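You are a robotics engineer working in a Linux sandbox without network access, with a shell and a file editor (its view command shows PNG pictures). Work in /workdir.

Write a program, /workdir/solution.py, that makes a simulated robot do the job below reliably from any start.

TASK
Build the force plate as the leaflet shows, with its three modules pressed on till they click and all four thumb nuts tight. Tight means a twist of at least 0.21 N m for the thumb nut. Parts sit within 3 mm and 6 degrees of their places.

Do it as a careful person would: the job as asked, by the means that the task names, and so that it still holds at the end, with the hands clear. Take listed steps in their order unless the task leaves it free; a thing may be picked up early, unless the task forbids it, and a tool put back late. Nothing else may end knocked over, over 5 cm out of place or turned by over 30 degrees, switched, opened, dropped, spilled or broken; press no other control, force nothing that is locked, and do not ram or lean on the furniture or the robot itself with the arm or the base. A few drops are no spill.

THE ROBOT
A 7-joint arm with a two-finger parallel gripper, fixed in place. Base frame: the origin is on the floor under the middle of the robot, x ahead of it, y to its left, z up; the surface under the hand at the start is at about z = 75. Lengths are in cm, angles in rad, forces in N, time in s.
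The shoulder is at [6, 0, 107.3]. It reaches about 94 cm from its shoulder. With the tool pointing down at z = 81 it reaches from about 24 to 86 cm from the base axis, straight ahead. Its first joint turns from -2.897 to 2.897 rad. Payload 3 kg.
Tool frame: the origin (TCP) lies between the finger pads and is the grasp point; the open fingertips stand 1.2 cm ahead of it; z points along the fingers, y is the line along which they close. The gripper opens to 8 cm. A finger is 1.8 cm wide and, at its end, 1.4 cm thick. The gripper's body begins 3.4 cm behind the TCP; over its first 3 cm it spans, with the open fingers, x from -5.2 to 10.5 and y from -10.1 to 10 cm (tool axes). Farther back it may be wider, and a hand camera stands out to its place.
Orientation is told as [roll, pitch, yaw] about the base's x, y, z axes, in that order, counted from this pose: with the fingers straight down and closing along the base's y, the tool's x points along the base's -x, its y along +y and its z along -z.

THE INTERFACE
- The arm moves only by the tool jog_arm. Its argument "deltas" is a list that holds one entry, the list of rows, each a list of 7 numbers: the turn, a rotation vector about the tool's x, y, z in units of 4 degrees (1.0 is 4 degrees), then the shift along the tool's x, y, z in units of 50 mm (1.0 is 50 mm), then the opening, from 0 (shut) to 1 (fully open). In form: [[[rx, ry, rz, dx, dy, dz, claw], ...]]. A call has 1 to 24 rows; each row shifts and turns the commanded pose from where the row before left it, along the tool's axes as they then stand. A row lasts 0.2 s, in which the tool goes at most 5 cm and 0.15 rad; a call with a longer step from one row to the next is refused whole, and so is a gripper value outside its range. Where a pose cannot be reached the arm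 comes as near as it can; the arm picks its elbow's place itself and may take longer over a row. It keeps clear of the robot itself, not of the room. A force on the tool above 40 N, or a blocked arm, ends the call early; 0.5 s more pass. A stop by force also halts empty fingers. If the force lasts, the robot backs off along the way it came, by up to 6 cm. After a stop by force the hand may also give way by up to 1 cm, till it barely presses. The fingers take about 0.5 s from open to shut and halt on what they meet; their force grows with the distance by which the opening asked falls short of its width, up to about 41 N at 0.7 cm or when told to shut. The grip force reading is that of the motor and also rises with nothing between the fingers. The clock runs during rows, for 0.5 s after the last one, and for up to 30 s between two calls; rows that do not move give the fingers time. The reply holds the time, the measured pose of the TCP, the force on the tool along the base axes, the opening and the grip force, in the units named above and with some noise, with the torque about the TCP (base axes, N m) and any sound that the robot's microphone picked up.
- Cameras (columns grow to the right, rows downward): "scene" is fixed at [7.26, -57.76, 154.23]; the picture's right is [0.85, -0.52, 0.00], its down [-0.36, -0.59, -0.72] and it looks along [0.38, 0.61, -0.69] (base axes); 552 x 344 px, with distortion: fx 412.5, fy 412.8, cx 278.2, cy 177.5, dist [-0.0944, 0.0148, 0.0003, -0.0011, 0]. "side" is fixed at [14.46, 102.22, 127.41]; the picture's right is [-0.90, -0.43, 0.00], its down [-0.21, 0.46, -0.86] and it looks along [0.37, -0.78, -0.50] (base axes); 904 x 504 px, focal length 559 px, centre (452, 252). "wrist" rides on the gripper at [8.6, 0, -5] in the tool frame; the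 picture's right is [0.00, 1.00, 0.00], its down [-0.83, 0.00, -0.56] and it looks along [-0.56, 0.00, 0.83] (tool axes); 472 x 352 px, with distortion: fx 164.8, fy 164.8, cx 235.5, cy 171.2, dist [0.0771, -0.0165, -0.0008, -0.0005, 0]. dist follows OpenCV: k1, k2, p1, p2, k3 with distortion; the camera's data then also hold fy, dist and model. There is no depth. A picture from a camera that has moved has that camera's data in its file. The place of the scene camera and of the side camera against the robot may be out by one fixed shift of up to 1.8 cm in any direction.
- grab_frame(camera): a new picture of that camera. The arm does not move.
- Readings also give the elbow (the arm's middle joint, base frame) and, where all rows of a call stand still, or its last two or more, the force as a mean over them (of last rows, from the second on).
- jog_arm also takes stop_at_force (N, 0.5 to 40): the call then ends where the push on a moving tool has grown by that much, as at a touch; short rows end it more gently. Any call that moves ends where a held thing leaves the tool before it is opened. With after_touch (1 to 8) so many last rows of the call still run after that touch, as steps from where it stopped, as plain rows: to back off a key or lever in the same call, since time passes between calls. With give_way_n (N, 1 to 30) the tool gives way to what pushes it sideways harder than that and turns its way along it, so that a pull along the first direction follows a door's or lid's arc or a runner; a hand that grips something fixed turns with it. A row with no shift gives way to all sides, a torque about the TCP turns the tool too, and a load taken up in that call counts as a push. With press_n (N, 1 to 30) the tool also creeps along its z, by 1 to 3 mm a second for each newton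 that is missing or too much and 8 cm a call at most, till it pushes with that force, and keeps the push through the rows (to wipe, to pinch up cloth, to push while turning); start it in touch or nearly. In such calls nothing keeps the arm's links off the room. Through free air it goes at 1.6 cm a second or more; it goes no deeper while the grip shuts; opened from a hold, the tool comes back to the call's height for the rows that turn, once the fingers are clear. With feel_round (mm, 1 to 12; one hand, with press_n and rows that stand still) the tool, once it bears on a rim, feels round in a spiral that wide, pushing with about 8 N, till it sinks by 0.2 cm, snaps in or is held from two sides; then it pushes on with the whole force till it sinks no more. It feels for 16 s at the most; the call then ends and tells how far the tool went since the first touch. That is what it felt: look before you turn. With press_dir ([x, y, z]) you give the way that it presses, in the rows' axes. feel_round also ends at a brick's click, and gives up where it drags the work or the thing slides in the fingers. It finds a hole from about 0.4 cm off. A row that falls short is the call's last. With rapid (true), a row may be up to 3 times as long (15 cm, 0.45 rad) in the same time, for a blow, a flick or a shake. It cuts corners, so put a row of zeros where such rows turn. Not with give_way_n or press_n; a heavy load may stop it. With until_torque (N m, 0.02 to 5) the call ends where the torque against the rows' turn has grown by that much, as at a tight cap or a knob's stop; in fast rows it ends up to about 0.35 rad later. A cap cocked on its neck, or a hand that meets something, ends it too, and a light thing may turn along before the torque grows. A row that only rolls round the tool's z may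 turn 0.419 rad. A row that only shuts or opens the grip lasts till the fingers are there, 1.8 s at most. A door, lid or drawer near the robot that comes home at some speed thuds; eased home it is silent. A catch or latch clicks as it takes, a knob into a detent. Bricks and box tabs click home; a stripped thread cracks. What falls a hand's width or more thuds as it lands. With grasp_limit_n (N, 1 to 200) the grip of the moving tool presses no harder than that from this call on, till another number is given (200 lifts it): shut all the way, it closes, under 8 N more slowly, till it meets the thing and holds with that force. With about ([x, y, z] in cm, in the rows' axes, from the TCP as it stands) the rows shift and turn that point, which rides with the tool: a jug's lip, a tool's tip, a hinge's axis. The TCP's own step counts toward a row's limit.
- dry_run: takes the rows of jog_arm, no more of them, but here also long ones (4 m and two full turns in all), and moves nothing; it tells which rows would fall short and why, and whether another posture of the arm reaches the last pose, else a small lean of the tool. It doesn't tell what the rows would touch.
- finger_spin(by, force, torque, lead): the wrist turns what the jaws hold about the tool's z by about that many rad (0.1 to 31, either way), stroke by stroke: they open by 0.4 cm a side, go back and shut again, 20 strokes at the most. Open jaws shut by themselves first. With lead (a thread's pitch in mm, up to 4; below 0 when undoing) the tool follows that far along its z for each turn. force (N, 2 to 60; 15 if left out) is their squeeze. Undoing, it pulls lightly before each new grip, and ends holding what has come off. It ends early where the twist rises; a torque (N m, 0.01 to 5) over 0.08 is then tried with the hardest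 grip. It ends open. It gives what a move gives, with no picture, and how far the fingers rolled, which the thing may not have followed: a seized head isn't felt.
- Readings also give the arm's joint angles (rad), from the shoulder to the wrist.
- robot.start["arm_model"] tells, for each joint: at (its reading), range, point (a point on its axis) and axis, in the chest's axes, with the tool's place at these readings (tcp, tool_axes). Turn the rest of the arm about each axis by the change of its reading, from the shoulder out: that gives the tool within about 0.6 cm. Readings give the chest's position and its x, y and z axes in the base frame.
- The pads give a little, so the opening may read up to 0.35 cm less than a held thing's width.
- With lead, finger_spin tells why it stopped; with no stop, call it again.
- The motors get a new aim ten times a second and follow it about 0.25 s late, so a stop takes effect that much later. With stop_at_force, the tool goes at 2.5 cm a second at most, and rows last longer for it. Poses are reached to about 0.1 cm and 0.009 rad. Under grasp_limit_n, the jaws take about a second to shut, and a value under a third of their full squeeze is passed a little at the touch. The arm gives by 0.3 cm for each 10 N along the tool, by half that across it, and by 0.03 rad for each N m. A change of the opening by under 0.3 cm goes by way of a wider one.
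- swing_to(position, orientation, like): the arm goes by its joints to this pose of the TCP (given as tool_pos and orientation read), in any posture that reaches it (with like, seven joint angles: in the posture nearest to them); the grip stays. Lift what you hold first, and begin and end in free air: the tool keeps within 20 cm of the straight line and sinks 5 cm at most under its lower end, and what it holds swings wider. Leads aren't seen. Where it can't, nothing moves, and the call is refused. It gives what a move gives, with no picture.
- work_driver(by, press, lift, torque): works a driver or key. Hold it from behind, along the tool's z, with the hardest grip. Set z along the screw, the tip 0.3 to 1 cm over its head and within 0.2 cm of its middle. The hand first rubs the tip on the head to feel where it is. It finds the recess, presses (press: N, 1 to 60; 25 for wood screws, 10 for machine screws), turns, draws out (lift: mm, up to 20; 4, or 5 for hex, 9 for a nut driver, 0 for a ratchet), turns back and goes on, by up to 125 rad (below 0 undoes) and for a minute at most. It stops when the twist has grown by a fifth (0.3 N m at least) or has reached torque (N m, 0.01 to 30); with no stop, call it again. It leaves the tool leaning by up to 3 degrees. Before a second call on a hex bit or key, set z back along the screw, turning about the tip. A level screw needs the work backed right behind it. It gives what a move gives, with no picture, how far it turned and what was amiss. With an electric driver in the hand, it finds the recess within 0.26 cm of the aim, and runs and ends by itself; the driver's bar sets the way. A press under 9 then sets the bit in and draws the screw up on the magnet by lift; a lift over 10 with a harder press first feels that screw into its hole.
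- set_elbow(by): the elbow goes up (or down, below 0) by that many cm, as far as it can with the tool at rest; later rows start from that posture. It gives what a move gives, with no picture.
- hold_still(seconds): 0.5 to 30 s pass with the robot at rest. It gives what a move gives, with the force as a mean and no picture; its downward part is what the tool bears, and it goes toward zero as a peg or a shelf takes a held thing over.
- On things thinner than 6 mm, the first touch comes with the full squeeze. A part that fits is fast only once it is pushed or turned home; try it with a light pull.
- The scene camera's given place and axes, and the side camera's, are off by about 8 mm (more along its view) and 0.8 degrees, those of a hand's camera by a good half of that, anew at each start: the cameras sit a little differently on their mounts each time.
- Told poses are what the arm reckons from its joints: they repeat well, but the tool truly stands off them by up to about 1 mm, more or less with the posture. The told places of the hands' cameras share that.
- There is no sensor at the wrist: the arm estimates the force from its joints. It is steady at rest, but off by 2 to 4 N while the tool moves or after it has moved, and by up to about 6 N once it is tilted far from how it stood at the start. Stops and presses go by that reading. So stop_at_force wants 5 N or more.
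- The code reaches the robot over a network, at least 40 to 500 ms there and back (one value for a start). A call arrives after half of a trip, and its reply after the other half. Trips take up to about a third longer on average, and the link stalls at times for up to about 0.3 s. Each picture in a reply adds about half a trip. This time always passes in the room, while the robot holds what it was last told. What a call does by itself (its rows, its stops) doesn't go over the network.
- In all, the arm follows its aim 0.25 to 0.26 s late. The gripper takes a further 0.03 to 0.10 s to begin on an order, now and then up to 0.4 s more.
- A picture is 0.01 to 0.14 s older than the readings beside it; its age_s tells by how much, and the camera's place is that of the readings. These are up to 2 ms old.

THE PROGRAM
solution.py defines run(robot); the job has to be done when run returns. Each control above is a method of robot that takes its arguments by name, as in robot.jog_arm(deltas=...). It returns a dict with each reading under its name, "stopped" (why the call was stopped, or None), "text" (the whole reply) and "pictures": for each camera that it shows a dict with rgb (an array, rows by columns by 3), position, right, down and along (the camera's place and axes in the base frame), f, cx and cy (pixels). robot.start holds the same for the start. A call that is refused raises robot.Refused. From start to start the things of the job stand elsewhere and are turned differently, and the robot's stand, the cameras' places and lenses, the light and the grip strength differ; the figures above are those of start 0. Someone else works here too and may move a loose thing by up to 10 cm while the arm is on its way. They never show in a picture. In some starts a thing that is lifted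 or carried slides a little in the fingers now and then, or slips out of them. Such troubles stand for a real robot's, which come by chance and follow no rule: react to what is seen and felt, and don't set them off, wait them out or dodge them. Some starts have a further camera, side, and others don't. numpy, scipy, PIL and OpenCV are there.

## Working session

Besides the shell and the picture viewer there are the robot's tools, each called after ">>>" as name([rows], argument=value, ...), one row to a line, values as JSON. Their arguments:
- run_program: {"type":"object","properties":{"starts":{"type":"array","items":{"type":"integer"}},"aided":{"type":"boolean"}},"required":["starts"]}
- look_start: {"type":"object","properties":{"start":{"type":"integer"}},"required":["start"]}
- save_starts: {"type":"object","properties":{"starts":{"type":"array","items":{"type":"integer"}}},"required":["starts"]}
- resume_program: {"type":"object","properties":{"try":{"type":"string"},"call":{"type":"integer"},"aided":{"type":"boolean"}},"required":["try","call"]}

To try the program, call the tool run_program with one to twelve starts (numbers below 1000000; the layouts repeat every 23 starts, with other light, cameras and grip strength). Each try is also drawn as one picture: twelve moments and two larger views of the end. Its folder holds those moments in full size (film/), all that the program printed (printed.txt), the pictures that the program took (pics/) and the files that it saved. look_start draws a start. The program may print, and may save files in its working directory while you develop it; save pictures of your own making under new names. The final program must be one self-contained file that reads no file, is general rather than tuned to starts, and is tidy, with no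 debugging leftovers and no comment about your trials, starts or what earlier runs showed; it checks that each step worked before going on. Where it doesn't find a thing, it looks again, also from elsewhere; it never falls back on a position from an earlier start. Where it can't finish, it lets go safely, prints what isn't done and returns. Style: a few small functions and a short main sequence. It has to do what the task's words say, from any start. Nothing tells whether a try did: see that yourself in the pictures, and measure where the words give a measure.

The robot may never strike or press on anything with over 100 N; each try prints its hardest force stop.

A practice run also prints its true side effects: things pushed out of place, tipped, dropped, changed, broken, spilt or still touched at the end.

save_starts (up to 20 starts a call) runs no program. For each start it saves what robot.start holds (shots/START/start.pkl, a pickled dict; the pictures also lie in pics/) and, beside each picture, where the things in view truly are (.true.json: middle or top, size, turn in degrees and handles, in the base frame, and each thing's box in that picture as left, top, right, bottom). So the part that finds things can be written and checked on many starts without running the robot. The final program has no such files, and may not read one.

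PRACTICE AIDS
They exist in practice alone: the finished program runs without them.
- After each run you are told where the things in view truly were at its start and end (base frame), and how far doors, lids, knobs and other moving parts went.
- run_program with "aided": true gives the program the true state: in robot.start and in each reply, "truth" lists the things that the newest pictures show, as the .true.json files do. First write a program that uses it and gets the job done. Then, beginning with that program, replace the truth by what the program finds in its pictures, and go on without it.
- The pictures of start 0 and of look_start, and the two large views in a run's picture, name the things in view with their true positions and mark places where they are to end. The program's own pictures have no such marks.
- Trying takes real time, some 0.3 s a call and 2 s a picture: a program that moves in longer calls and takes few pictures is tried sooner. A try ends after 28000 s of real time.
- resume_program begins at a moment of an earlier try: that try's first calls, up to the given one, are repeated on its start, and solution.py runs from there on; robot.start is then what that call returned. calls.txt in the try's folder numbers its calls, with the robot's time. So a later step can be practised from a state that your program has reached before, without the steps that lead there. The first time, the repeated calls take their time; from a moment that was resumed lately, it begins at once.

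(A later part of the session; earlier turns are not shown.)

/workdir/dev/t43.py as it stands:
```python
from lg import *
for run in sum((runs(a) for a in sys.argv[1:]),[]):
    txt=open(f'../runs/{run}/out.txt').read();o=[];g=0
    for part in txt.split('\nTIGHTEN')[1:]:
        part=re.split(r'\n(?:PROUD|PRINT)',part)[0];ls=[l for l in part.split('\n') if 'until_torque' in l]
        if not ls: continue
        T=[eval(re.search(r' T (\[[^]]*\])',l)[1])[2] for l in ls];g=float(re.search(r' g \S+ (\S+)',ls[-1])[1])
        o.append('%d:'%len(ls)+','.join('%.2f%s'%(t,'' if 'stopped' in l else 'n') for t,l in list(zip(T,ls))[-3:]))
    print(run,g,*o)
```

View /tmp/a.png

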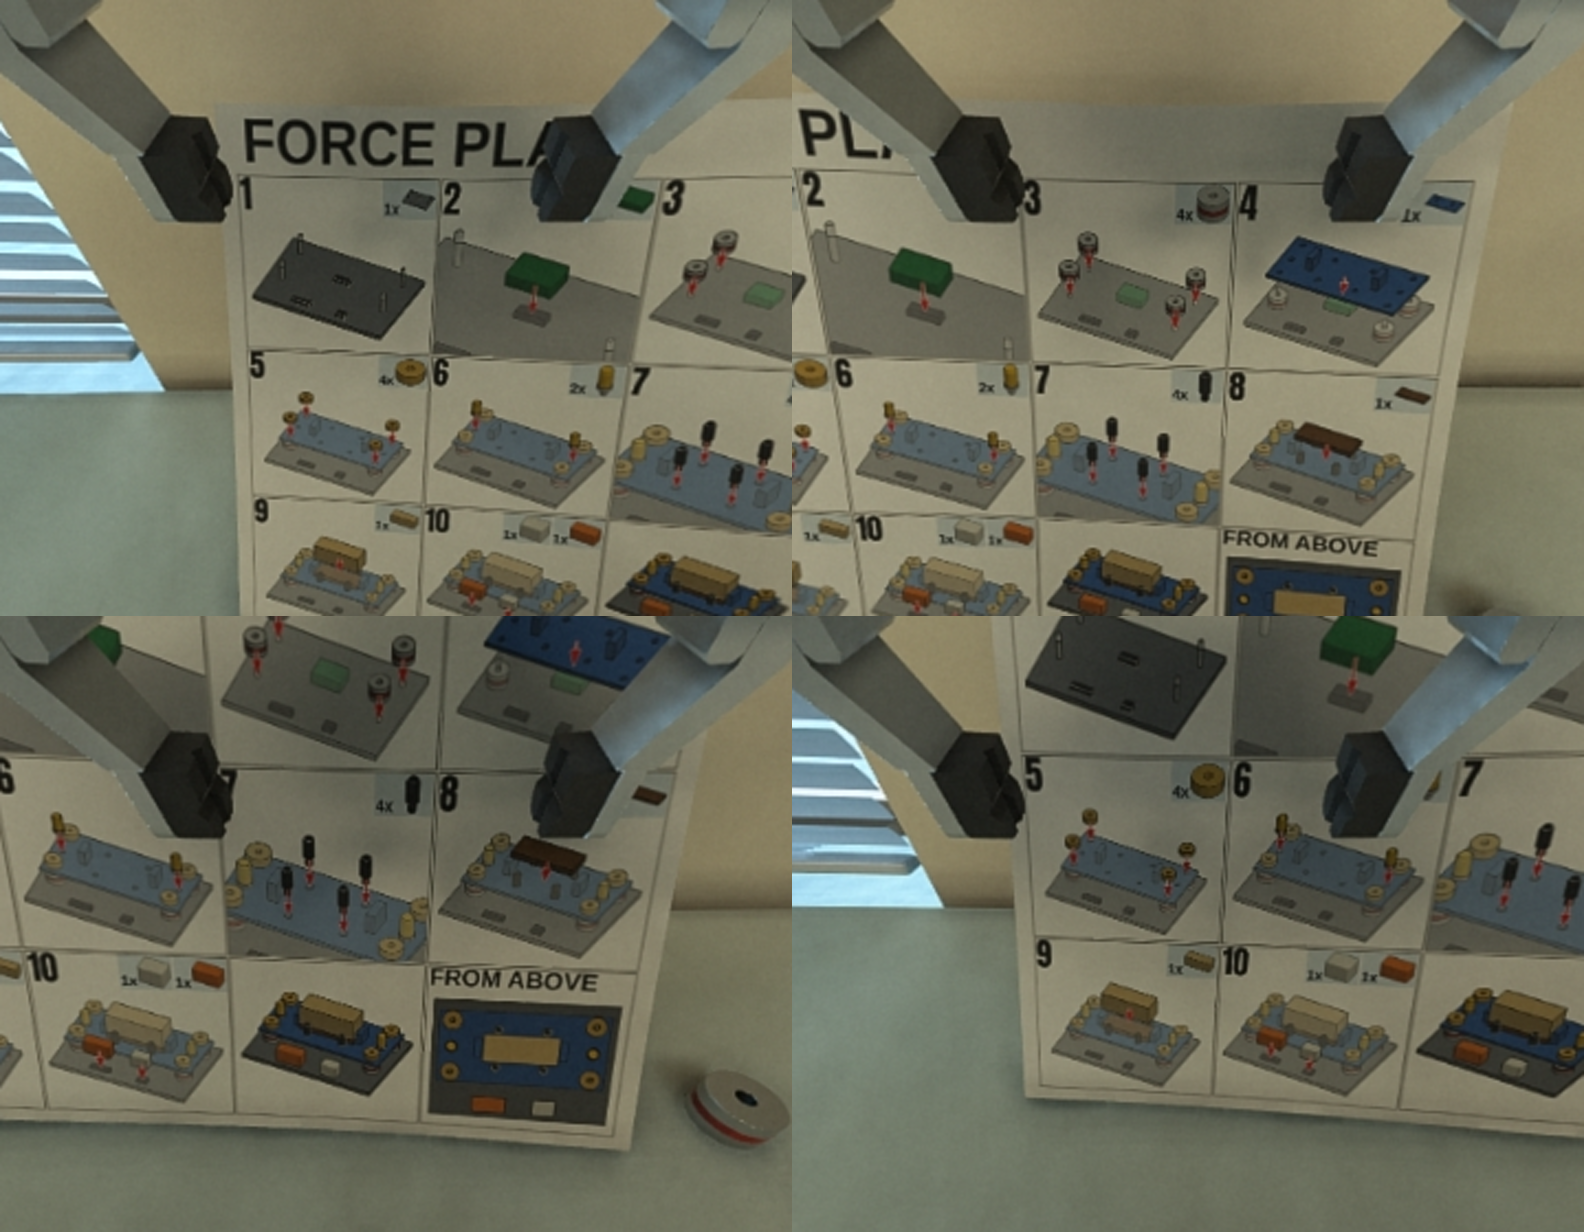

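```bash
cd /workdir; sed -n '/^def spot/,$p' src/p1.py | sed -n '24,$p'
```

```text
def edge_points(view, shape, pose, others):
    """Points on the edges that the camera can see, in the part's frame, and their directions."""
    eye = apply(inv(pose), view.camera[:3, 3])
    start, end = np.vstack([prism.edges_facing(eye) for prism in shape]).transpose(1, 0, 2)
    lengths = norm(view.pixels(apply(pose, start)) - view.pixels(apply(pose, end)), axis=1)
    counts = np.int32(np.clip(lengths / 2.5, 1, 60))
    along = np.repeat(end - start, counts, axis=0)
    share = np.concatenate([(np.arange(count) + 0.5) / count for count in counts])
    points = np.repeat(start, counts, axis=0) + along * share[:, None]
    pixels = view.pixels(apply(pose, points))
    seen = (pixels > 5).all(1) & (pixels < view.size - (6, 18)).all(1)
    blinds = [(shape, pose, -0.03), (view.fingers, view.tool, 0)]
    for prisms, place, margin in blinds + [(kind.shape, place, 0.2) for kind, place in others]:
        local = inv(place) @ pose
        for prism in prisms:
            seen &= ~prism.hides(apply(local, eye), apply(local, points), margin)
    return points[seen], along[seen]


def find_edges(view, shape, pose, others, reach):
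    """Search across each edge point that has no other edge beside it: (points, pixels found, normals, weights)."""
    def clear_of(rivals, room):
        across, beside = (abs(axis @ rivals.T - (axis * pixels).sum(1)[:, None]) for axis in (normal, tangent))
        return ~((across < room) & (beside < room / 2) & (across > 0.5 * beside + 0.2)).any(1)

    points, along = edge_points(view, shape, pose, others)
    pixels = view.pixels(apply(pose, points))
    tangent = unit(view.pixels(apply(pose, points + 1e-3 * along)) - pixels)
    normal = tangent @ [[0, 1], [-1, 0]]
    alone = clear_of(pixels, 3)
    for kind, place in (item for item in others if item[0] in HOSTS):
        alone &= clear_of(view.pixels(apply(place, edge_points(view, kind.shape[:1], place, ())[0])), reach + 2)
    points, pixels, tangent, normal = points[alone], pixels[alone], tangent[alone], normal[alone]
    if not len(points):
        return points, pixels, normal, np.zeros(0)
    offsets = np.arange(-reach - 1, reach + 1.01, 0.25)
    lines = pixels[:, None] + offsets[:, None] * normal[:, None]
    profile = np.mean([cv2.remap(view.rgb, np.float32(lines + k * tangent[:, None]), None, cv2.INTER_CUBIC)
                       for k in (-0.9, 0, 0.9)], axis=0).clip(4) ** 1.5
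    change = profile[:, 6:] - profile[:, :-6]
    contrast = norm(1.8 * change - 0.8 * change.mean(2, keepdims=True), axis=2)
    contrast *= 5.3 / profile.mean((1, 2))[:, None] ** (2 / 3)
    before, here, after, offsets = contrast[:, :-2], contrast[:, 1:-1], contrast[:, 2:], offsets[4:-4]
    peaks = here * ((here > before) & (here >= after) & (here > 8))
    best = np.arange(len(points)), (peaks * np.exp(-0.5 * (offsets / reach) ** 2)).argmax(1)
    fine = ((before - after)[best] / ((before - 2 * here + after)[best] - 1e-6)).clip(-1, 1) / 8
    return points, pixels + normal * (offsets[best[1]] + fine)[:, None], normal, np.minimum(peaks[best] / 30, 1)


def misses(view, pose, edges):
    points, pixels, normal, _ = edges
    return ((view.pixels(apply(pose, points)) - pixels) * normal).sum(1)


def fit(views, kind, pose, play, others=(), reaches=(6, 4, 2.5, 2)):
    """Lay the part's edges on those in the pictures: (share of the edges that match, pose).

    play tells how far it may shift along and turn about each of the robot's axes.
    """
    pivot = shift(*apply(pose, kind.middle))
    rest, x = inv(pivot) @ pose, np.zeros(6)

    def placed(x):
        return pivot @ nudge(x * play) @ rest

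    def errors(x):
        return np.concatenate([0.5 * x] + [misses(view, placed(x), found) * found[3] for view, found in edges])

    for reach in reaches:
        edges = [(view, find_edges(view, kind.shape, placed(x), others, reach)) for view in views]
        x = least_squares(errors, x, loss="soft_l1", f_scale=reach / 5, max_nfev=15).x
    hits = np.concatenate([(abs(misses(view, placed(x), found)) < 1) & (found[3] > 0) for view, found in edges])
    return hits.sum() / (len(hits) + 3), placed(x)


def refit(views, kind, pose, play, others=()):
    """Like fit, for a part that may be a centimetre or two from the given pose."""
    near = fit(views, kind, pose, np.multiply(play, 0.3), others, (5, 3, 2))
    return near if near[0] > 0.6 else max(near, fit(views, kind, pose, play, others, (20, 12, 7, 4, 2)), key=FIRST)


def hollows(views, kind, pose):
    """From 0 to 1, for each hole or socket in sight: how clearly it is darker than its surroundings."""
    found = []
    for mark in (prism for prism in kind.shape if prism.mark and kind is not DECK):
        facing, view = max(((mark.facing(apply(inv(pose), view.camera[:3, 3])), view) for view in views), key=FIRST)
        if facing > (0.2 if kind is RADIO else 0.4):
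            rims = mark.corners * (0.3, 0.3, 1), mark.corners + 0.5 * unit(mark.corners * (1, 1, 0))
            pixels = np.float32([view.pixels(apply(pose, rim)) for rim in rims])
            inner, outer = np.median(cv2.remap(view.rgb, pixels, None, cv2.INTER_LINEAR).mean(2), axis=1) + 1
            found.append(np.clip(2.2 * (1 - inner / outer), 0, 1))
    return found


def drilled(view, kind, pose):
    """Whether there are dark holes within the outline, as in the wooden rack."""
    inside = cv2.erode(np.uint8(view.cover(kind.shape, pose) & view.open), np.ones((13, 13)))
    dark = cv2.morphologyEx(view.tones[0], cv2.MORPH_BLACKHAT, np.ones((13, 13))) > 0.7
    return (dark & inside).sum() > 0.005 * inside.sum()


def recognise(view, kind, radius, floor, fallen):
    """(score, pose) for the parts of this kind in a view, judged by their colour and their edges."""
    found = []
    for score, rough in spot(view, kind, radius, floor, fallen)[:20 if fallen else 10]:
        for half in (0, 180) if abs(rough[2, 2]) < 0.5 else (0,):
            edges, pose = fit([view], kind, kind.moved(rough, turn(z=half)), kind.play,
                              reaches=(8, 5, 3, 2) if kind is DECK else (3, 2))
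            for darkness in hollows([view], kind, pose):
                edges = (edges + 2 * darkness) / 3
            if kind is PINE and drilled(view, kind, pose):
                edges /= 4
            found.append((edges * (score + overlap(view, kind, pose)) / 2, pose))
    found.sort(key=FIRST, reverse=True)
    middles = [apply(pose, kind.middle) for _, pose in found]
    return [item for k, item in enumerate(found) if all(norm((middles[k] - other)[:2]) > 1.8 for other in middles[:k])]


def study(views, kind, guess, floor):
    """(score, pose) of a part that may lie or lean any way, from views all round it."""
    def silhouette(pose):
        return np.mean([overlap(view, kind, pose) for view in views])

    def likelihood(edges, pose):
        handy = pose[:3, 2] @ unit((0, 0, 3 * TABLE) - pose[:3, 3])
        odd = np.interp(kind.lowest(pose) - floor, (-0.6, 0, 0.6), (10, 0, 5)) + (norm(kind.settling(pose)) > 8)
        return silhouette(pose) + edges + 0.5 * np.mean(hollows(views, kind, pose) or 0.6) + 0.04 * (handy - odd)

    def fitted(pose, play=ANY_WAY):
        edges, pose = fit(views, kind, pose, play)
        return edges, pose @ turn(z=heading(-pose[2]) * kind.round)

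    def at_rest(pose):
        pose = kind.moved(pose, turn(*kind.settling(pose)))
        return fitted(shift(z=floor - kind.lowest(pose)) @ pose, ON_TABLE)

    centre, middle = shift(*kind.middle), shift(*apply(climb(silhouette, guess, kind, ANY_WAY)[1], kind.middle))
    trials = sorted((middle @ turn(z=yaw) @ turn(y=pitch) @ turn(x=roll) @ inv(centre)
                     for yaw, pitch, roll in product(range(0, 360, 30), (0, 45, 90), (0, 45, 90))), key=silhouette)
    roughs = sorted((climb(silhouette, trial, kind, ANY_WAY) for trial in trials[:-30:-3]), key=FIRST)[-3:]
    rolls = (0,) if kind is DECK else (0, 90, 180, 270)
    starts = [rough @ centre @ turn(x=roll) @ inv(centre) for _, rough in roughs + [(0, guess)] for roll in rolls]
    edges, pose = max([*map(fitted, starts), *map(at_rest, starts[-8:])], key=lambda item: likelihood(*item))
    level = norm(kind.settling(pose)) < 8 and kind.size.max() < 10
    possible = kind.lowest(pose) > floor - 1.4
    return edges * silhouette(pose) * possible, kind.moved(pose, turn(*kind.settling(pose) * level))


def right_way_round(views, base):
    def agreement(pose):
        return sum(fit([view], BASE, pose, [1] * 5 + [3], reaches=(12, 8, 5, 3))[0] for view in views)

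    return max((base, base @ turn(z=180)), key=agreement)


def calibrate(views, base):
    """Find how the camera truly sits on the hand from views of the base: (correction, base)."""
    play = np.array([0.5, 0.5, 0.5, 0.5, 0.5, 0.5, 2, 2, 10])

    def placed(x):
        step = x * play
        for view in views:
            view.camera = view.told @ nudge(step[:6])
        return base @ shift(*step[6:8]) @ turn(z=step[8])

    def errors(x):
        pose = placed(x)
        return np.concatenate([0.5 * x] + [misses(view, pose, found) * found[3] for view, found in edges])

    x = np.zeros(9)
    for reach in (3, 2):
        pose, edges = placed(x), []
        for view in views:
            rough = climb(lambda trial: overlap(view, BASE, trial), pose, BASE)[1]
            close = fit([view], BASE, rough, [1] * 5 + [3], reaches=(12, 8, 5, 3))[1]
            edges.append((view, find_edges(view, BASE.shape, close, (), reach)))
        x = least_squares(errors, x, loss="soft_l1", f_scale=reach / 5).x
    return nudge((x * play)[:6]), placed(x)


def find_leaflet(views, near):
    """(score, pose) of the leaflet, which leans back from the robot somewhere on the table."""
    def votes(view):
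        paper = cv2.medianBlur(np.uint8(view.shows("paper")), 3)
        sheet = cv2.morphologyEx(paper, cv2.MORPH_CLOSE, np.ones((25, 25)))
        ink = cv2.morphologyEx(view.tones[0], cv2.MORPH_BLACKHAT, np.ones((9, 9))) * sheet > 0.15
        printed = sheet & grown(ink, 8)
        return (1.5 * printed - 0.5 - 0.5 * view.shows("table")) * view.open

    def score(pose):
        return sum(vote[view.cover(LEAFLET.shape, pose)].sum() for view, vote in voters)

    voters = [(view, votes(view)) for view in views]
    trials = [turn(z=heading(near) + side) @ shift(distance, 0, TABLE) @ turn(z=yaw) @ LEAFLET.rests[0]
              for side, distance, yaw in product(range(-48, 49, 8), range(55, 110, 8), (-25, 0, 25))]
    trials.sort(key=score, reverse=True)
    best, rough = max((climb(score, trial, LEAFLET) for trial in trials[:6]), key=FIRST)
    facing = [view for view in views if (apply(inv(view.camera) @ rough, LEAFLET.corners)[:, 2] > 3).all()]
    trials = [shift(x, y) @ LEAFLET.moved(rough, turn(z=2 * yaw)) for x, y, yaw in product((0, -1.5, 1.5), repeat=3)]
    support, pose = max((fit(facing or views, LEAFLET, trial, ON_TABLE) for trial in trials), key=FIRST)
    return best, pose if support > 0.93 else rough
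```

```bash
cd /workdir; sed -n '1,/^class Arm/p' src/p2.py; sed -n '/    def clutter/,$p' src/p3.py
```

```text
# ---------------------------------------------------------------- planning

SHOULDER = np.array([6.0, 0.0, 107.3])
DOWN = turn(y=180)
CRUISE = TABLE + 14             # the least height at which the empty hand travels
SKYLINE = TABLE + 5.2           # no loose part stands higher
LEANS = range(-30, 51, 10)      # how far the hand can lean over the table, about its closing line
TWISTS = (-90, 180)             # the easy range of the hand's heading against the arm's
DETOUR = 8                      # the cost of setting a part down to take it anew, the first time
BARRED = 1000                   # the cost of a pose that must not be taken


def to_polar(tool):
    """Azimuth, radius and height about the shoulder, twist, and two angles of lean."""
    spoke = tool[:2, 3] - SHOULDER[:2]
    local = turn(z=-heading(spoke)) @ tool
    lean = swing((0, 0, -1), local[:3, 2])
    twist = heading(-(turn(*-lean) @ local)[:, 0])
    return np.array([heading(spoke), norm(spoke), tool[2, 3], (twist + 135) % 360 - 135, *lean[:2]])


def from_polar(azimuth, radius, z, twist=0.0, lean_x=0.0, lean_y=0.0):
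    place = shift(*SHOULDER[:2]) @ turn(z=azimuth) @ shift(radius, 0, z)
    return place @ turn(lean_x, lean_y) @ turn(z=twist) @ DOWN


@lru_cache(maxsize=None)
def hand_boxes(gap):
    """Centres and half sizes of boxes round the fingers (the first six), gripper, camera and wrist."""
    spans = [((-0.9, side * gap / 2, back), (0.9, side * (gap / 2 + thickness), front))
             for back, front, thickness in ((-0.6, 1.2, 1.4), (-1.5, -0.6, 2.0), (-3.4, -1.5, 2.6))
             for side in (-1, 1)]
    spans += [((-2.1, -10.1, -6), (2.1, 10.1, -3.4)), ((-3.1, -10.3, -10), (3.1, 10.3, -6)),
              ((-5.3, -1.7, -7.8), (-2, 1.7, -4.4)), ((7.4, -1.8, -7), (10.3, 1.8, -4.6)),
              ((2, -1.8, -10.5), (11, 1.8, -6)), ((-4.6, -4.6, -16), (4.6, 4.6, -10)),
              ((-6.5, -6.5, -29), (6.5, 6.5, -15))]
    return np.mean(spans, axis=1), np.ptp(spans, axis=1) / 2


def distances(points, pose, boxes):
    """How far each point is from the nearest of the boxes; below zero if it is inside."""
    beyond = abs(apply(inv(pose), points)[:, None] - boxes[0]) - boxes[1]
    return (norm(beyond.clip(0), axis=2) + beyond.max(2).clip(None, 0)).min(1)


def lows(pose, boxes):
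    """The height of each box's lowest corner."""
    return apply(pose, boxes[0])[:, 2] - boxes[1] @ abs(pose[2, :3])


def headroom(pose, boxes, solids):
    """How far the boxes are above the loose parts, and above the solid points under or beside them."""
    reach = norm(boxes[1] @ abs(pose[:2, :3].T), axis=1) + 2
    near = norm((solids[:, None] - apply(pose, boxes[0]))[..., :2], axis=2) < reach
    return (lows(pose, boxes) - (solids[:, 2:] * near).max(0, initial=SKYLINE)).min()


def tip_height(tool, opening):
    return tool[2, 3] - abs(tool[2, :3]) @ (0.9, opening / 2 + 1, 1.2)


def crowding(clutter, tool, opening):
    """The cost of bringing the hand down to this pose among loose things."""
    room = np.min([distances(clutter, shift(z=z) @ tool, hand_boxes(opening)) for z in (0, 1.5)], axis=0)
    lack = np.sort((0.7 - room).clip(0) ** 2)
    return lack.sum() + 8 * lack[-4:].sum()


def strain(tool):
    """The cost of a pose that stretches or folds the arm, or winds the wrist up."""
    line = apply(tool, (0, 0, -20.7)) - SHOULDER
    along = line @ tool[:3, 2]
    wrist = along, np.sqrt(line @ line - along ** 2) - 8.8
    stretch, wound = norm(wrist), abs(to_polar(tool)[3] - np.mean(TWISTS))
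    if not 21 < stretch < 71.6 or wound > 162:
        return BARRED
    bend = heading(wrist) - 12 - np.degrees(np.arccos((stretch ** 2 + 39.3 ** 2 - 32.7 ** 2) / (78.6 * stretch)))
    return (0.3 * max(stretch - 68, 0) ** 2 + 0.1 * max(28 - stretch, 0) ** 2
            + 0.005 * max(5 - bend, 0) ** 2 + (wound / 140) ** 6 + BARRED * (bend < -28))


def droop(tool):
    """The cost of a lean that may bring the end of the forearm down on the work."""
    return 1.5 * max(norm(to_polar(tool)[4:] - (0, 10)) - 48, 0)


def surface(shape, pose):
    """Points on the tops of the prisms, at most about 1 cm apart."""
    points = []
    for prism in (prism for prism in shape if not prism.mark):
        if prism.smooth:
            points.append(prism.corners[:prism.sides:2])
        else:
            low, high = prism.corners.min(0), prism.corners.max(0)
            xs, ys = (np.linspace(low[k], high[k], int(high[k] - low[k]) + 2) for k in (0, 1))
            points.append(list(product(xs, ys, [high[2]])))
    return apply(pose, np.vstack(points))


@dataclass
class Grasp:
    kind: Kind
    tool: np.ndarray            # where the tool takes the part
    held: np.ndarray            # the part's pose in the tool's frame
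    width: float
    opening: float
    cost: float


def is_upright(kind, pose):
    return pose[2, 2] > (0.5 if kind is DECK else 0.9)


def closing_lines(kind, pose):
    """(cost, point, direction, width) for each way of closing the fingers on a part at this pose."""
    if is_upright(kind, pose):
        return [(0.3 * rank, apply(pose, (x, 0, z)), (pose @ spin @ turn(z=line))[:3, 0], width)
                for rank, (x, z, line, width) in enumerate(kind.grips) for spin in kind.spins]
    lines = []
    for axis in (1, 2) if kind.round else (0, 1, 2):
        point, width = kind.bounds[0][0], np.ptp(kind.corners[:, axis])
        if kind.slender and axis == 1:
            point, width = (0, 0, kind.grips[0][1]), kind.grips[0][3]
        ways = [(pose @ spin)[:3, axis] for spin in kind.spins] if pose[2, 2] < -0.9 else np.outer((1, -1), pose[:3, axis])
        if abs(pose[2, axis]) < 0.6 and width < 6:
            lines += [(3 * kind.round * (axis == 2), apply(pose, point), way, width) for way in ways]
    return lines


def grasps(kind, pose, floor):
    """The ways to take a part that rests at this pose on a surface of this height, plainest first.

    A lean about the closing line stays in the grip. A skew across it, a yaw, or a place to one
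    side of the part is taken up by the part as the fingers shut.
    """
    def cost(line, lean, skew, yaw, room, side):
        return line[0] + 0.08 * abs(lean) + 0.8 * abs(skew) + 0.25 * abs(yaw) + 1.5 * (1.6 - room) + 6 * abs(side)

    upright, top = is_upright(kind, pose), apply(pose, kind.corners)[:, 2].max()
    sides = (0,) if kind.slender and upright else (0, -1, 1)
    yaws = (0, -22, 22, -44, 44) if kind.slender and abs(pose[2, 2]) < 0.5 else (0,)
    styles = [style for line in closing_lines(kind, pose)
              for style in product([line], LEANS, range(-24, 25, 4), yaws if line[3] < 2 else (0,), (1.6, 0.8), sides)]
    for style in sorted(styles, key=lambda style: cost(*style)):
        (_, point, line, width), lean, skew, yaw, room, side = style
        square, across = np.eye(4), unit(np.cross(pose[:3, 2] if upright else (0, 0, 1), line))
        square[:3, :3] = np.transpose([across, line, np.cross(across, line)])
        tool, yawed = (shift(*point) @ turn(z=angle) @ square @ turn(y=lean) for angle in (0, yaw))
        needed = width + room + 0.04 * abs(skew) + 0.05 * abs(yaw)
        aslant, opening = yawed @ shift(y=side * (8 - needed) / 2) @ turn(x=skew), 8.0 if side else needed
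        lift = shift(z=max(floor + (0.15 if kind.slender else 0.3) - tip_height(aslant, opening), 0))
        bite = top - point[2] + 1.2 - lift[2, 3] - width / 2 * np.radians(abs(skew))
        if lift[2, 3] < (0.9 if upright else 1.3) and bite > 0.35:
            yield Grasp(kind, lift @ aslant, inv(lift @ tool) @ pose, width, opening, cost(*style))


def route(start, goal, widest):
    """Tool poses from the start round the shoulder, within a radius, to the goal."""
    stops = np.repeat([to_polar(start), to_polar(goal)], 2, axis=0)
    stops[1:3, 1] = stops[1:3, 1].clip(None, widest)
    poses = []
    for a, b in zip(stops, stops[1:]):
        azimuth, radius, z, twist, *lean = b - a
        length = norm([np.radians(azimuth) * max(a[1], b[1]), radius, z])
        count = int(np.ceil(max(length / 4, norm([azimuth + twist, *lean]) / 7.5) - 0.05))
        poses += [from_polar(*state) for state in np.linspace(a, b, count + 1)[1:]]
    return [start, *poses[:-1], goal]


def arched(poses, heights):
    """The route in one arch: straight up, over these least heights, and straight down at its end."""
    z = np.r_[poses[0][2, 3], heights, poses[-1][2, 3]]
    z = np.minimum(np.maximum.accumulate(z), np.maximum.accumulate(z[::-1])[::-1])
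    poses = [shift(z=height - pose[2, 3]) @ pose for pose, height in zip([poses[0], *poses, poses[-1]], z)]
    return [pose for last, pose in zip(poses, poses[1:]) if not np.allclose(last, pose)] or poses[-1:]


# ---------------------------------------------------------------- moving

class Setback(Exception):
    """A step went wrong and may be tried again."""


class Moved(Setback):
    """Somebody has moved the part."""


class Cramped(Setback):
    """The fingers cannot take the part where it lies."""


class Missing(Exception):
    """A part is nowhere to be seen."""


class Arm:
    def clutter(self, view, kind, pose):
        """Points on the tops of whatever stands round a part, with heights guessed from the colours."""
        height = np.zeros(view.open.shape, np.float32)
        for colour, tall in HEIGHTS.items():
            height[view.shows(colour)] = tall
        known = np.any([view.cover(thing.shape, place) for thing, place in [(kind, pose), *self.assembly()]], axis=0)
        height = cv2.medianBlur(height * ~grown(known, 3), 5) * (self.inland(view.ground(..., TABLE)) > 1)
        points = view.ground(height > 0, TABLE + height[height > 0])
        middle = apply(pose, kind.middle)
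        points = points[(norm(points - middle, axis=1) < 18) & (points[:, 2] > self.floor(middle) + 0.4)]
        return points[np.unique(np.round(points / 0.5), axis=0, return_index=True)[1]]

    def locate(self, view, host, in_front=()):
        """The pose of the base or the deck in a close view. The base is loose and may have crept."""
        others = [item for item in self.assembly() if item[0] is not host] + list(in_front)
        support, pose = refit([view], host, self.base @ HOSTS[host], (1, 1, 0.05, 0.1, 0.1, 4), others)
        if support < 0.3:
            self.base_lost = True
            raise Setback(f"the {host.name} is not where it was")
        base = pose @ inv(HOSTS[host])
        self.base = shift(*base[:2, 3], TABLE) @ turn(z=heading(base[:, 0]))
        return pose

    def find_base(self):
        """Look at the whole base, which may have been moved."""
        def cover(base):
            return sum(overlap(view, kind, base @ HOSTS[kind]) for kind, _ in self.assembly() if kind in HOSTS)

        self.base_lost = False
        if view := self.look_at(self.base[:3, 3], self.arm.other_twist, height=24):
            guesses = self.base, climb(cover, self.base, BASE)[1]
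            self.base = max(guesses, key=lambda base: refit([view], BASE, base, ON_TABLE)[0])
            self.locate(view, BASE)

    def things_round(self, point):
        """Points over the patches near this point where the table is not bare, the base apart."""
        taken = cv2.morphologyEx(self.top & ~self.bare, cv2.MORPH_OPEN, np.ones((2, 2)))
        points = GRID[taken > 0] + (0, 0, 3)
        off_base = (abs(apply(inv(self.base), points)) > BASE.size / 2 + 3).any(1)
        return points[off_base & (norm(points - point, axis=1) < 20)]

    def free_spot(self):
        """The middle of the widest bare patch of table within easy reach, and the clutter round it."""
        room = cv2.distanceTransform(self.bare & self.top, cv2.DIST_L2, 3)
        room -= 0.5 * (abs(norm((GRID - SHOULDER)[..., :2], axis=2) - 58) - 10).clip(0)
        point = GRID.reshape(-1, 3)[room.argmax()]
        return point, self.things_round(point)


# ---------------------------------------------------------------- building

def landings(bench, grasp, goal, solids):
    """(cost, pose) for each way in which the hand can bring the held part to its goal, best first."""
    if norm(swing(grasp.held[:3, 2], (0, 0, -1))) > grasp.kind.aslant:
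        return []
    options, clutter, opening = [], bench.things_round(goal[:3, 3]), grasp.width + 0.8
    for spin in grasp.kind.spins:
        tool = goal @ spin @ inv(grasp.held)
        unwound = 0.02 * abs(to_polar(tool)[3] - TWISTS[1]) if grasp.kind.thread else 0
        cost = bench.pose_cost(tool, opening, solids) + crowding(clutter, tool, opening)
        options.append((cost + droop(tool) + unwound, goal @ spin))
    return sorted((item for item in options if item[0] < BARRED), key=FIRST)


def resting_poses(bench, grasp, free_spot, solids):
    """(cost, pose) for setting the held part down to take it anew: nearer upright, else head to the left."""
    kind, (point, clutter), options = grasp.kind, free_spot, []
    for lean in LEANS:
        hand = DOWN @ turn(y=lean)
        part = hand @ grasp.held
        topple = norm(kind.settling(part))
        if topple > (2 if kind.slender and abs(part[2, 2]) > 0.5 else 12):
            continue
        lowest = min(kind.lowest(part), tip_height(hand, grasp.width) - 0.25)
        centred = shift(*-apply(part, kind.middle)[:2], -lowest) @ hand
        for yaw in range(0, 360, 30):
            tool = shift(*point) @ turn(z=yaw) @ centred
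            pose = tool @ grasp.held
            if abs(pose[2, 2]) > 0.5 or 50 < (heading(pose[:, 2]) - heading(point - SHOULDER)) % 360 < 130:
                cost = bench.pose_cost(tool, grasp.opening, solids) + 0.3 * crowding(clutter, tool, grasp.opening)
                upset = (1 - pose[2, 2]) * (10 if kind.slender else 25)
                options.append((cost + droop(tool) + bench.detour + 0.3 * topple + upset, pose))
    return sorted((item for item in options if item[0] < BARRED), key=FIRST)


def plan(bench, kind, view, pose, goal):
    """(grasp, whether it leads straight to the goal) to try, best first."""
    clutter, solids, free_spot = bench.clutter(view, kind, pose), bench.solids(), bench.free_spot()
    middle, options, best, known = apply(pose, kind.middle), [], BARRED, {}
    for grasp in grasps(kind, pose, bench.floor(middle)):
        if grasp.cost > best + 3:
            break
        if bench.inland(apply(grasp.tool @ grasp.held, kind.middle)) < min(bench.inland(middle) - 0.5, 4):
            continue
        openings = np.arange(grasp.opening, grasp.width, -2.6)
        grasp.cost += max(bench.pose_cost(grasp.tool, opening, solids) for opening in openings)
        grasp.cost += 5 * sum(norm((grasp.tool - tool) * (2, 2, 2, 1)) < 1.5 for tool in bench.tried)
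        if grasp.cost >= min(best + 3, BARRED):
            continue
        grasp.cost += max(crowding(clutter, grasp.tool, opening) for opening in openings)
        if grasp.cost > best + 3:
            continue
        key = grasp.width, *np.round(grasp.held[:3, 2:] * (50, 4)).ravel()
        if key not in known:
            seats = landings(bench, grasp, goal, solids)
            detour = kind is not DECK and bench.detour < min([best - grasp.cost + 3, *map(FIRST, seats)])
            known[key] = (True, seats), (False, resting_poses(bench, grasp, free_spot, solids) if detour else [])
        for direct, targets in known[key]:
            if targets:
                options.append((grasp.cost + targets[0][0], grasp, direct))
                best = min(best, options[-1][0])
    return [option[1:] for option in sorted(options, key=FIRST)]


def shoves(bench, kind, view, pose):
    """(start, end) of the ways for the shut fingers to push a part into the open, best first."""
    solids, clutter, middle = bench.solids(), bench.clutter(view, kind, pose), apply(pose, kind.middle)
    corners, floor, options = apply(pose, kind.corners), bench.floor(middle), []
    walls = np.vstack([clutter, solids[solids[:, 2] > floor + 0.3], bench.leaflet]) * (1, 1, 0) + middle * (0, 0, 1)
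    for way in heading(pose[:, 1]) + np.arange(0, 360, 22.5):
        ahead = turn(z=way)[:3, 0]
        room = np.array([distances(walls - step * ahead, pose, kind.bounds) for step in (2, 4, 6)])
        end, start = middle + 6 * ahead, middle - (((middle - corners) @ ahead).max() + 2) * ahead
        outcome = (np.log1p((4 - room[-1]).clip(0).sum()) - 10 * room.min(initial=-0.2)
                   + 0.5 * max(15 - bench.inland(end), 0) + 0.1 * abs(to_polar(shift(*end))[1] - 58))
        for twist, lean, tip in product(range(0, 360, 90), (0, -20, 20), (floor + 0.35, corners[:, 2].max() - 0.6)):
            hand = turn(z=way + twist) @ DOWN @ turn(y=lean)
            tools = [shift(*(start + step * ahead)[:2], tip - tip_height(hand, 0)) @ hand for step in (0, 3.5, 7)]
            cost = max(bench.pose_cost(tool, 0, solids) + crowding(clutter, tool, 0) for tool in tools)
            options.append((outcome + cost + 0.03 * abs(lean) + tip - floor, tools[::2]))
    return [tools for cost, tools in sorted(options, key=FIRST) if cost < BARRED]
```

```bash
cd /workdir; ls -d runs/02[6-9]* runs/030*; ls dev | tr '\n' ' '; for r in runs/028* runs/030*; do echo == $r; tail -n 45 $r/printed.txt | cut -c1-210; done | head -150
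```

```text
runs/026_start29
runs/027_start29
runs/028_start29
runs/029_start29
runs/030_start29
NOTES.md build.sh c.sh cal.pkl cal11.pkl col1.py col2.py crop.py ed.py elbow.py findonly.py geo1.py geo2.py ik.py leaf1.py lg.py lib0.py lib1.py mkset.py mont.py names.py ortho.py probe.py probe2.py s.sh short.py show.py skip.py smoke.py sol.py src016 src019 src023 src025 src033 stress.py t0.py t1.py t10.py t11.py t12.py t13.py t14.py t15.py t16.py t17.py t18.py t19.py t2.py t20.py t21.py t22.py t23.py t24.py t25.py t26.py t27.py t28.py t29.py t3.py t30.py t31.py t32.py t33.py t34.py t35.py t36.py t37.py t38.py t39.py t4.py t40.py t41.py t42.py t43.py t44.py t45.py t46.py t47.py t48.py t49.py t5.py t50.py t51.py t52.py t53.py t54.py t55.py t56.py t57.py t58.py t59.py t6.py t60.py t61.py t62.py t63.py t64.py t7.py t8.py t9.py trace.py util.py v.sh vis0.py x.py == runs/028_start29
top 2.0 25N 30n 26n 22S 26S 30n 26n 24n 22S 24n 22n 20F 20S 22F 22S 24S 26n 24S 26n
top 2.0 25N no turn 10n 6F 6n 2n 2n 2n 2n 2n 2n 2n 2n 2F
top 1.4 25N 30n 26S 30F 30F 30n 26S 28n 26S 28F 28F 28n 26S 28F 28n 26S 28S 30n 28n
top 2.0 20N 30n 26S 30S 34n 30S 34n 32S 34S 36F 36n 34n 32F 32n 30n 28S 30n 28n 26S
== runs/030_start29
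ctl 0.121 [7, 9, 7, 9, 12, 9, 12, 10, 12, 13, 12, 10, 12, 13, 12, 13, 12, 13, 12, 10, 9, 10, 12, 13, 12, 13, 14, 13, 12, 13]
shut 0.309 [28, 25, 28, 30, 33, 30, 33, 34, 33, 31, 30, 29, 30, 29, 30, 31, 33, 31, 30, 29, 30, 29, 28, 29, 30, 31, 30, 29, 30, 31]
f3.8 0.302 [30, 27, 30, 27, 30, 32, 30, 28, 30, 28, 30, 28, 27, 28, 30, 31, 30, 31, 32, 31, 32, 31, 30, 31, 30, 28, 30, 28, 30, 31]
f4.6 0.326 [32, 29, 26, 29, 26, 29, 32, 33, 34, 35, 36, 38, 36, 35, 34, 33, 32, 30, 29, 30, 32, 30, 32, 30, 32, 30, 32, 30, 29, 30]
f5.4 0.299 [33, 30, 33, 30, 33, 30, 27, 29, 30, 31, 30, 31, 30, 29, 27, 29, 30, 31, 30, 29, 30, 29, 27, 29, 27, 29, 30, 31, 30, 31]
```

```bash
cd /workdir; cat dev/probe.py dev/probe2.py; for r in runs/026* runs/027* runs/029*; do echo == $r; tail -n 12 $r/printed.txt | cut -c1-250; done; grep -m3 -n "until_torque" runs/030_start29/out.txt | cut -c1-220;  grep -n "until_torque" runs/030_start29/out.txt | sed -n '40,42p' | cut -c1-220; cd dev; python t43.py 019 023 025 032 033 034 | awk '{print $2}' | sort -n | tr '\n' ' '
```

```text
def _probe(r, bench, kind, host, seat):
    if len(bench.built) != 6: return
    arm = bench.arm; az, rad, z = to_polar(bench.base @ HOSTS[host] @ seat)[:3]
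    bench.travel(from_polar(az, rad, z + 4.5, 40)); arm.lower(from_polar(az, rad, z + 1.5, 40), 10)
    for op in (3.8, 0):
        arm.set_opening(op); o = []
        for k in range(14 if op == 0 else 6):
            arm.jog(np.array([[0, 0, 0, 0, 0, 4.]])); o.append((arm.reading['torque'][2], arm.gap))
        log('PROBE', arm.reading['grip_force'], [a for a, b in o], [b for a, b in o] if op == 0 else '')
    arm.set_opening(3.8)
    arm.reading = bench.robot.finger_spin(by=1.0, force=60, torque=0.25, lead=1.25); arm.aim = arm.tool
    log('PROBE', arm.reading['stopped'], {k: v for k, v in arm.reading.items() if k not in _STD})
    arm.rise(4)
wrap(G, 'tighten', _probe)

def run(robot):
    robot = Spy(robot); arm = Arm(robot)
    az, rad, z = to_polar(arm.tool)[:3]
    over = lambda tw, h=1.9: from_polar(az, rad, 79 + h, tw)
    roll = lambda a, n: np.tile([0, 0, 0, 0, 0, a], (n, 1))
    C = {'ctl': [3.8, 3.3, .07], 'shut': [0, 0, .28], 'f3.8': [3.8, 0, .3], 'f4.6': [4.6, 0, .32], 'f5.4': [5.4, 0, .33]}
    arm.set_opening(3.8); res = {k: [] for k in C}
    for i in range(30):
        for k, c in C.items():
            if arm.twist < -10: arm.twist_to(170)
            arm.opening = max(c[0], 3.8)
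            arm.follow([over(arm.twist)], speed=4)
            if not c[0]: arm.set_opening(0)
            arm.opening = c[1]; t0 = arm.reading['torque'][2]
            s = arm.jog(roll(23.5, 3), until_torque=round(max(.02, c[2] - .5 * (t0 - .13)), 3))
            res[k].append(c[2]); c[2] += (.025 if i < 6 else .012) * (1 if s else -1)
            arm.set_opening(3.8)
    for k in C: print(k, np.mean(res[k][5:]).round(3), np.int32(100 * np.array(res[k])).tolist())
    arm.rise(4)
== runs/026_start29
open 8 10S 14n 10n 6n 2S 6S 8S 10S 12S 14S 16n 14n 12S 14n 12n 10n 8S 10n 8S 10n 8n 6S
h1.9 8 25n 21S 25S 29S 33n 29n 27S 29S 31n 29S 31n 29S 31n 29n 27n 25S 27S 29S 31n 29S 31n 29S
h1.45 8 25n 21S 25n 21S 25S 29S 31n 29n 27S 29n 27S 29n 27S 29n 27n 25S 27S 29S 31n 29S 31n 29n
open 1 10S 14n 10S 14S 18n 14S 16n 14n 12n 10n 8n 6n 4S 6n 4S 6n 4n 2S 4S 6n 4n 2S
h1.9 1 20n 16S 20S 24S 28n 24S 26S 28n 26n 24n 22n 20n 18n 16S 18S 20S 22S 24S 26S 28S 30S 32n
h1.9 23 25n 21S 25S 29n 25S 29n 27S 29n 27S 29n 27S 29n 27n 25S 27n 25S 27n 25S 27S 29S 31S 33n
open 23 10S 14n 10S 14n 10n 6S 8n 6S 8n 6S 8n 6n 4n 2S 4n 2S 4n 2S 4n 2S 4S 6S
h2.4 8 25S 29n 25S 29S 33S 37n 35n 33n 31S 33n 31S 33n 31S 33n 31S 33n 31n 29n 27S 29n 27S 29S
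== runs/027_start29
control 8 10n 6S 10n 6n 2n 2n 2S 4S 6n 4n 2S 4S 6S 8n 6S 8n 6S 8n 6S 8n 6S 8S 10S 12n
h2.4 8 30n 26n 22S 26S 30n 26S 28n 26S 28n 26S 28S 30n 28S 30n 28S 30n 28S 30n 28n 26S 28n 26S 28n 26S
h2.6 8 30n 26n 22S 26S 30n 26n 24n 22S 24n 22S 24n 22S 24n 22S 24S 26S 28n 26S 28n 26S 28n 26S 28n 26n
h2.15 8 30n 26S 30n 26S 30n 26n 24S 26S 28n 26n 24S 26S 28n 26S 28n 26S 28n 26S 28S 30n 28S 30n 28n 26S
top 2.0 30S 34S 38S 42S 46S 50S 52S 54S 56n 54S 56S 58n 56n 54n 52n 50S 52n 50n 48S 50n 48S 50S 52S 54S
== runs/029_start29
23 lim10 9.5 16S 20n 16S 20n 16n 15S 16n 15S 16n 15S 16S 18n 16S 18S 19S 21S 22S 24n
23 lim5 5.3 10S 14n 10n 6S 10S 12S 13S 15S 16S 18n 16n 15S 16n 15S 16S 18S 19n 18S
23 full 20.15 27S 31S 35n 31n 27n 26n 24n 22n 21S 22n 21S 22n 21S 22n 21S 22S 24n 22n
23 flying 19.65 29S 33n 29n 25S 29S 30n 29S 30S 32n 30n 29n 27S 29S 30S 32S 34S 35S 37n
row 1 steps farther than a row can; nothing moved
25.5 rapid 19.55 29S 33S 37n 33S 37n 35S 37S 38n 37n 35n 34n 32S 34S 35S 37n 35n 34n 32n
3: #3 3 {'until_torque': 0.085} 741.1 [29.53, 53.01, 80.92] [0.0, -0.007, 0.991] F [1.4, -1.0, -0.3] T [-0.16, -0.15, 0.16] g 3.3 0.0 q [-0.5, 2.1, 0.5, 0.6, -0.2] stopped in row 3: the torque grew by the amount asked  (
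7: #7 3 {'until_torque': 0.285} 746.4 [29.54, 52.96, 80.92] [-0.002, 0.0, -0.241] F [0.9, -4.0, 1.1] T [-0.21, 0.19, 0.16] g 2.94 19.8 q [-0.7, 2.1, 0.8, 0.7, 0.9]   (2.9s)
11: #11 3 {'until_torque': 0.26} 753.4 [29.58, 52.97, 80.86] [-0.002, 0.002, 2.887] F [2.3, -3.6, 0.8] T [-0.28, 0.16, 0.12] g 2.95 19.5 q [-0.2, 2.1, 0.2, 0.5, -1.9]   (1.7s)
138: #138 3 {'until_torque': 0.272} 929.4 [29.34, 52.74, 80.78] [0.004, 0.002, 2.259] F [0.2, -1.0, -0.4] T [-0.04, -0.08, 0.29] g 2.97 19.7 q [-0.1, 2.1, 0.1, 0.5, -1.1] stopped in row 3: the torque grew by the amount a
141: #141 3 {'until_torque': 0.11} 932.7 [29.34, 52.91, 80.77] [0.009, 0.009, 1.903] F [0.8, 0.1, 0.5] T [-0.1, 0.06, 0.3] g 3.25 0.0 q [-0.1, 2.1, 0.1, 0.5, -0.8] stopped in row 3: the torque grew by the amount asked  (
145: #145 3 {'until_torque': 0.28} 937.3 [29.41, 53.05, 80.92] [0.004, 0.007, 0.668] F [-2.9, 0.5, 2.2] T [-0.13, 0.08, 0.18] g 2.95 20.0 q [-0.3, 2.1, 0.4, 0.6, 0.2]   (2.2s)
0 0 19.7 20.3 20.9 21.2 21.3 21.9 22.0 23.0 23.4 24.2 24.9 25.1 25.5 27.6 27.8 27.8 28.1 28.2 28.2 28.2 28.3 28.9 29.1 29.2 29.7 30.1 30.2 31.3 31.8 31.9 31.9 32.4 32.5 32.7 33.1 33.8 34.5 34.8 35.8 35.8 36.0 36.1 36.3 36.3 36.5 36.6 37.5 38.8 39.1 39.4 39.8 40.0 40.4 41.0 41.3 41.6 41.9 41.9 42.2 42.2 43.7 43.7 44.0 44.1 44.2 44.2 44.3 44.3 44.9 45.3 
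```

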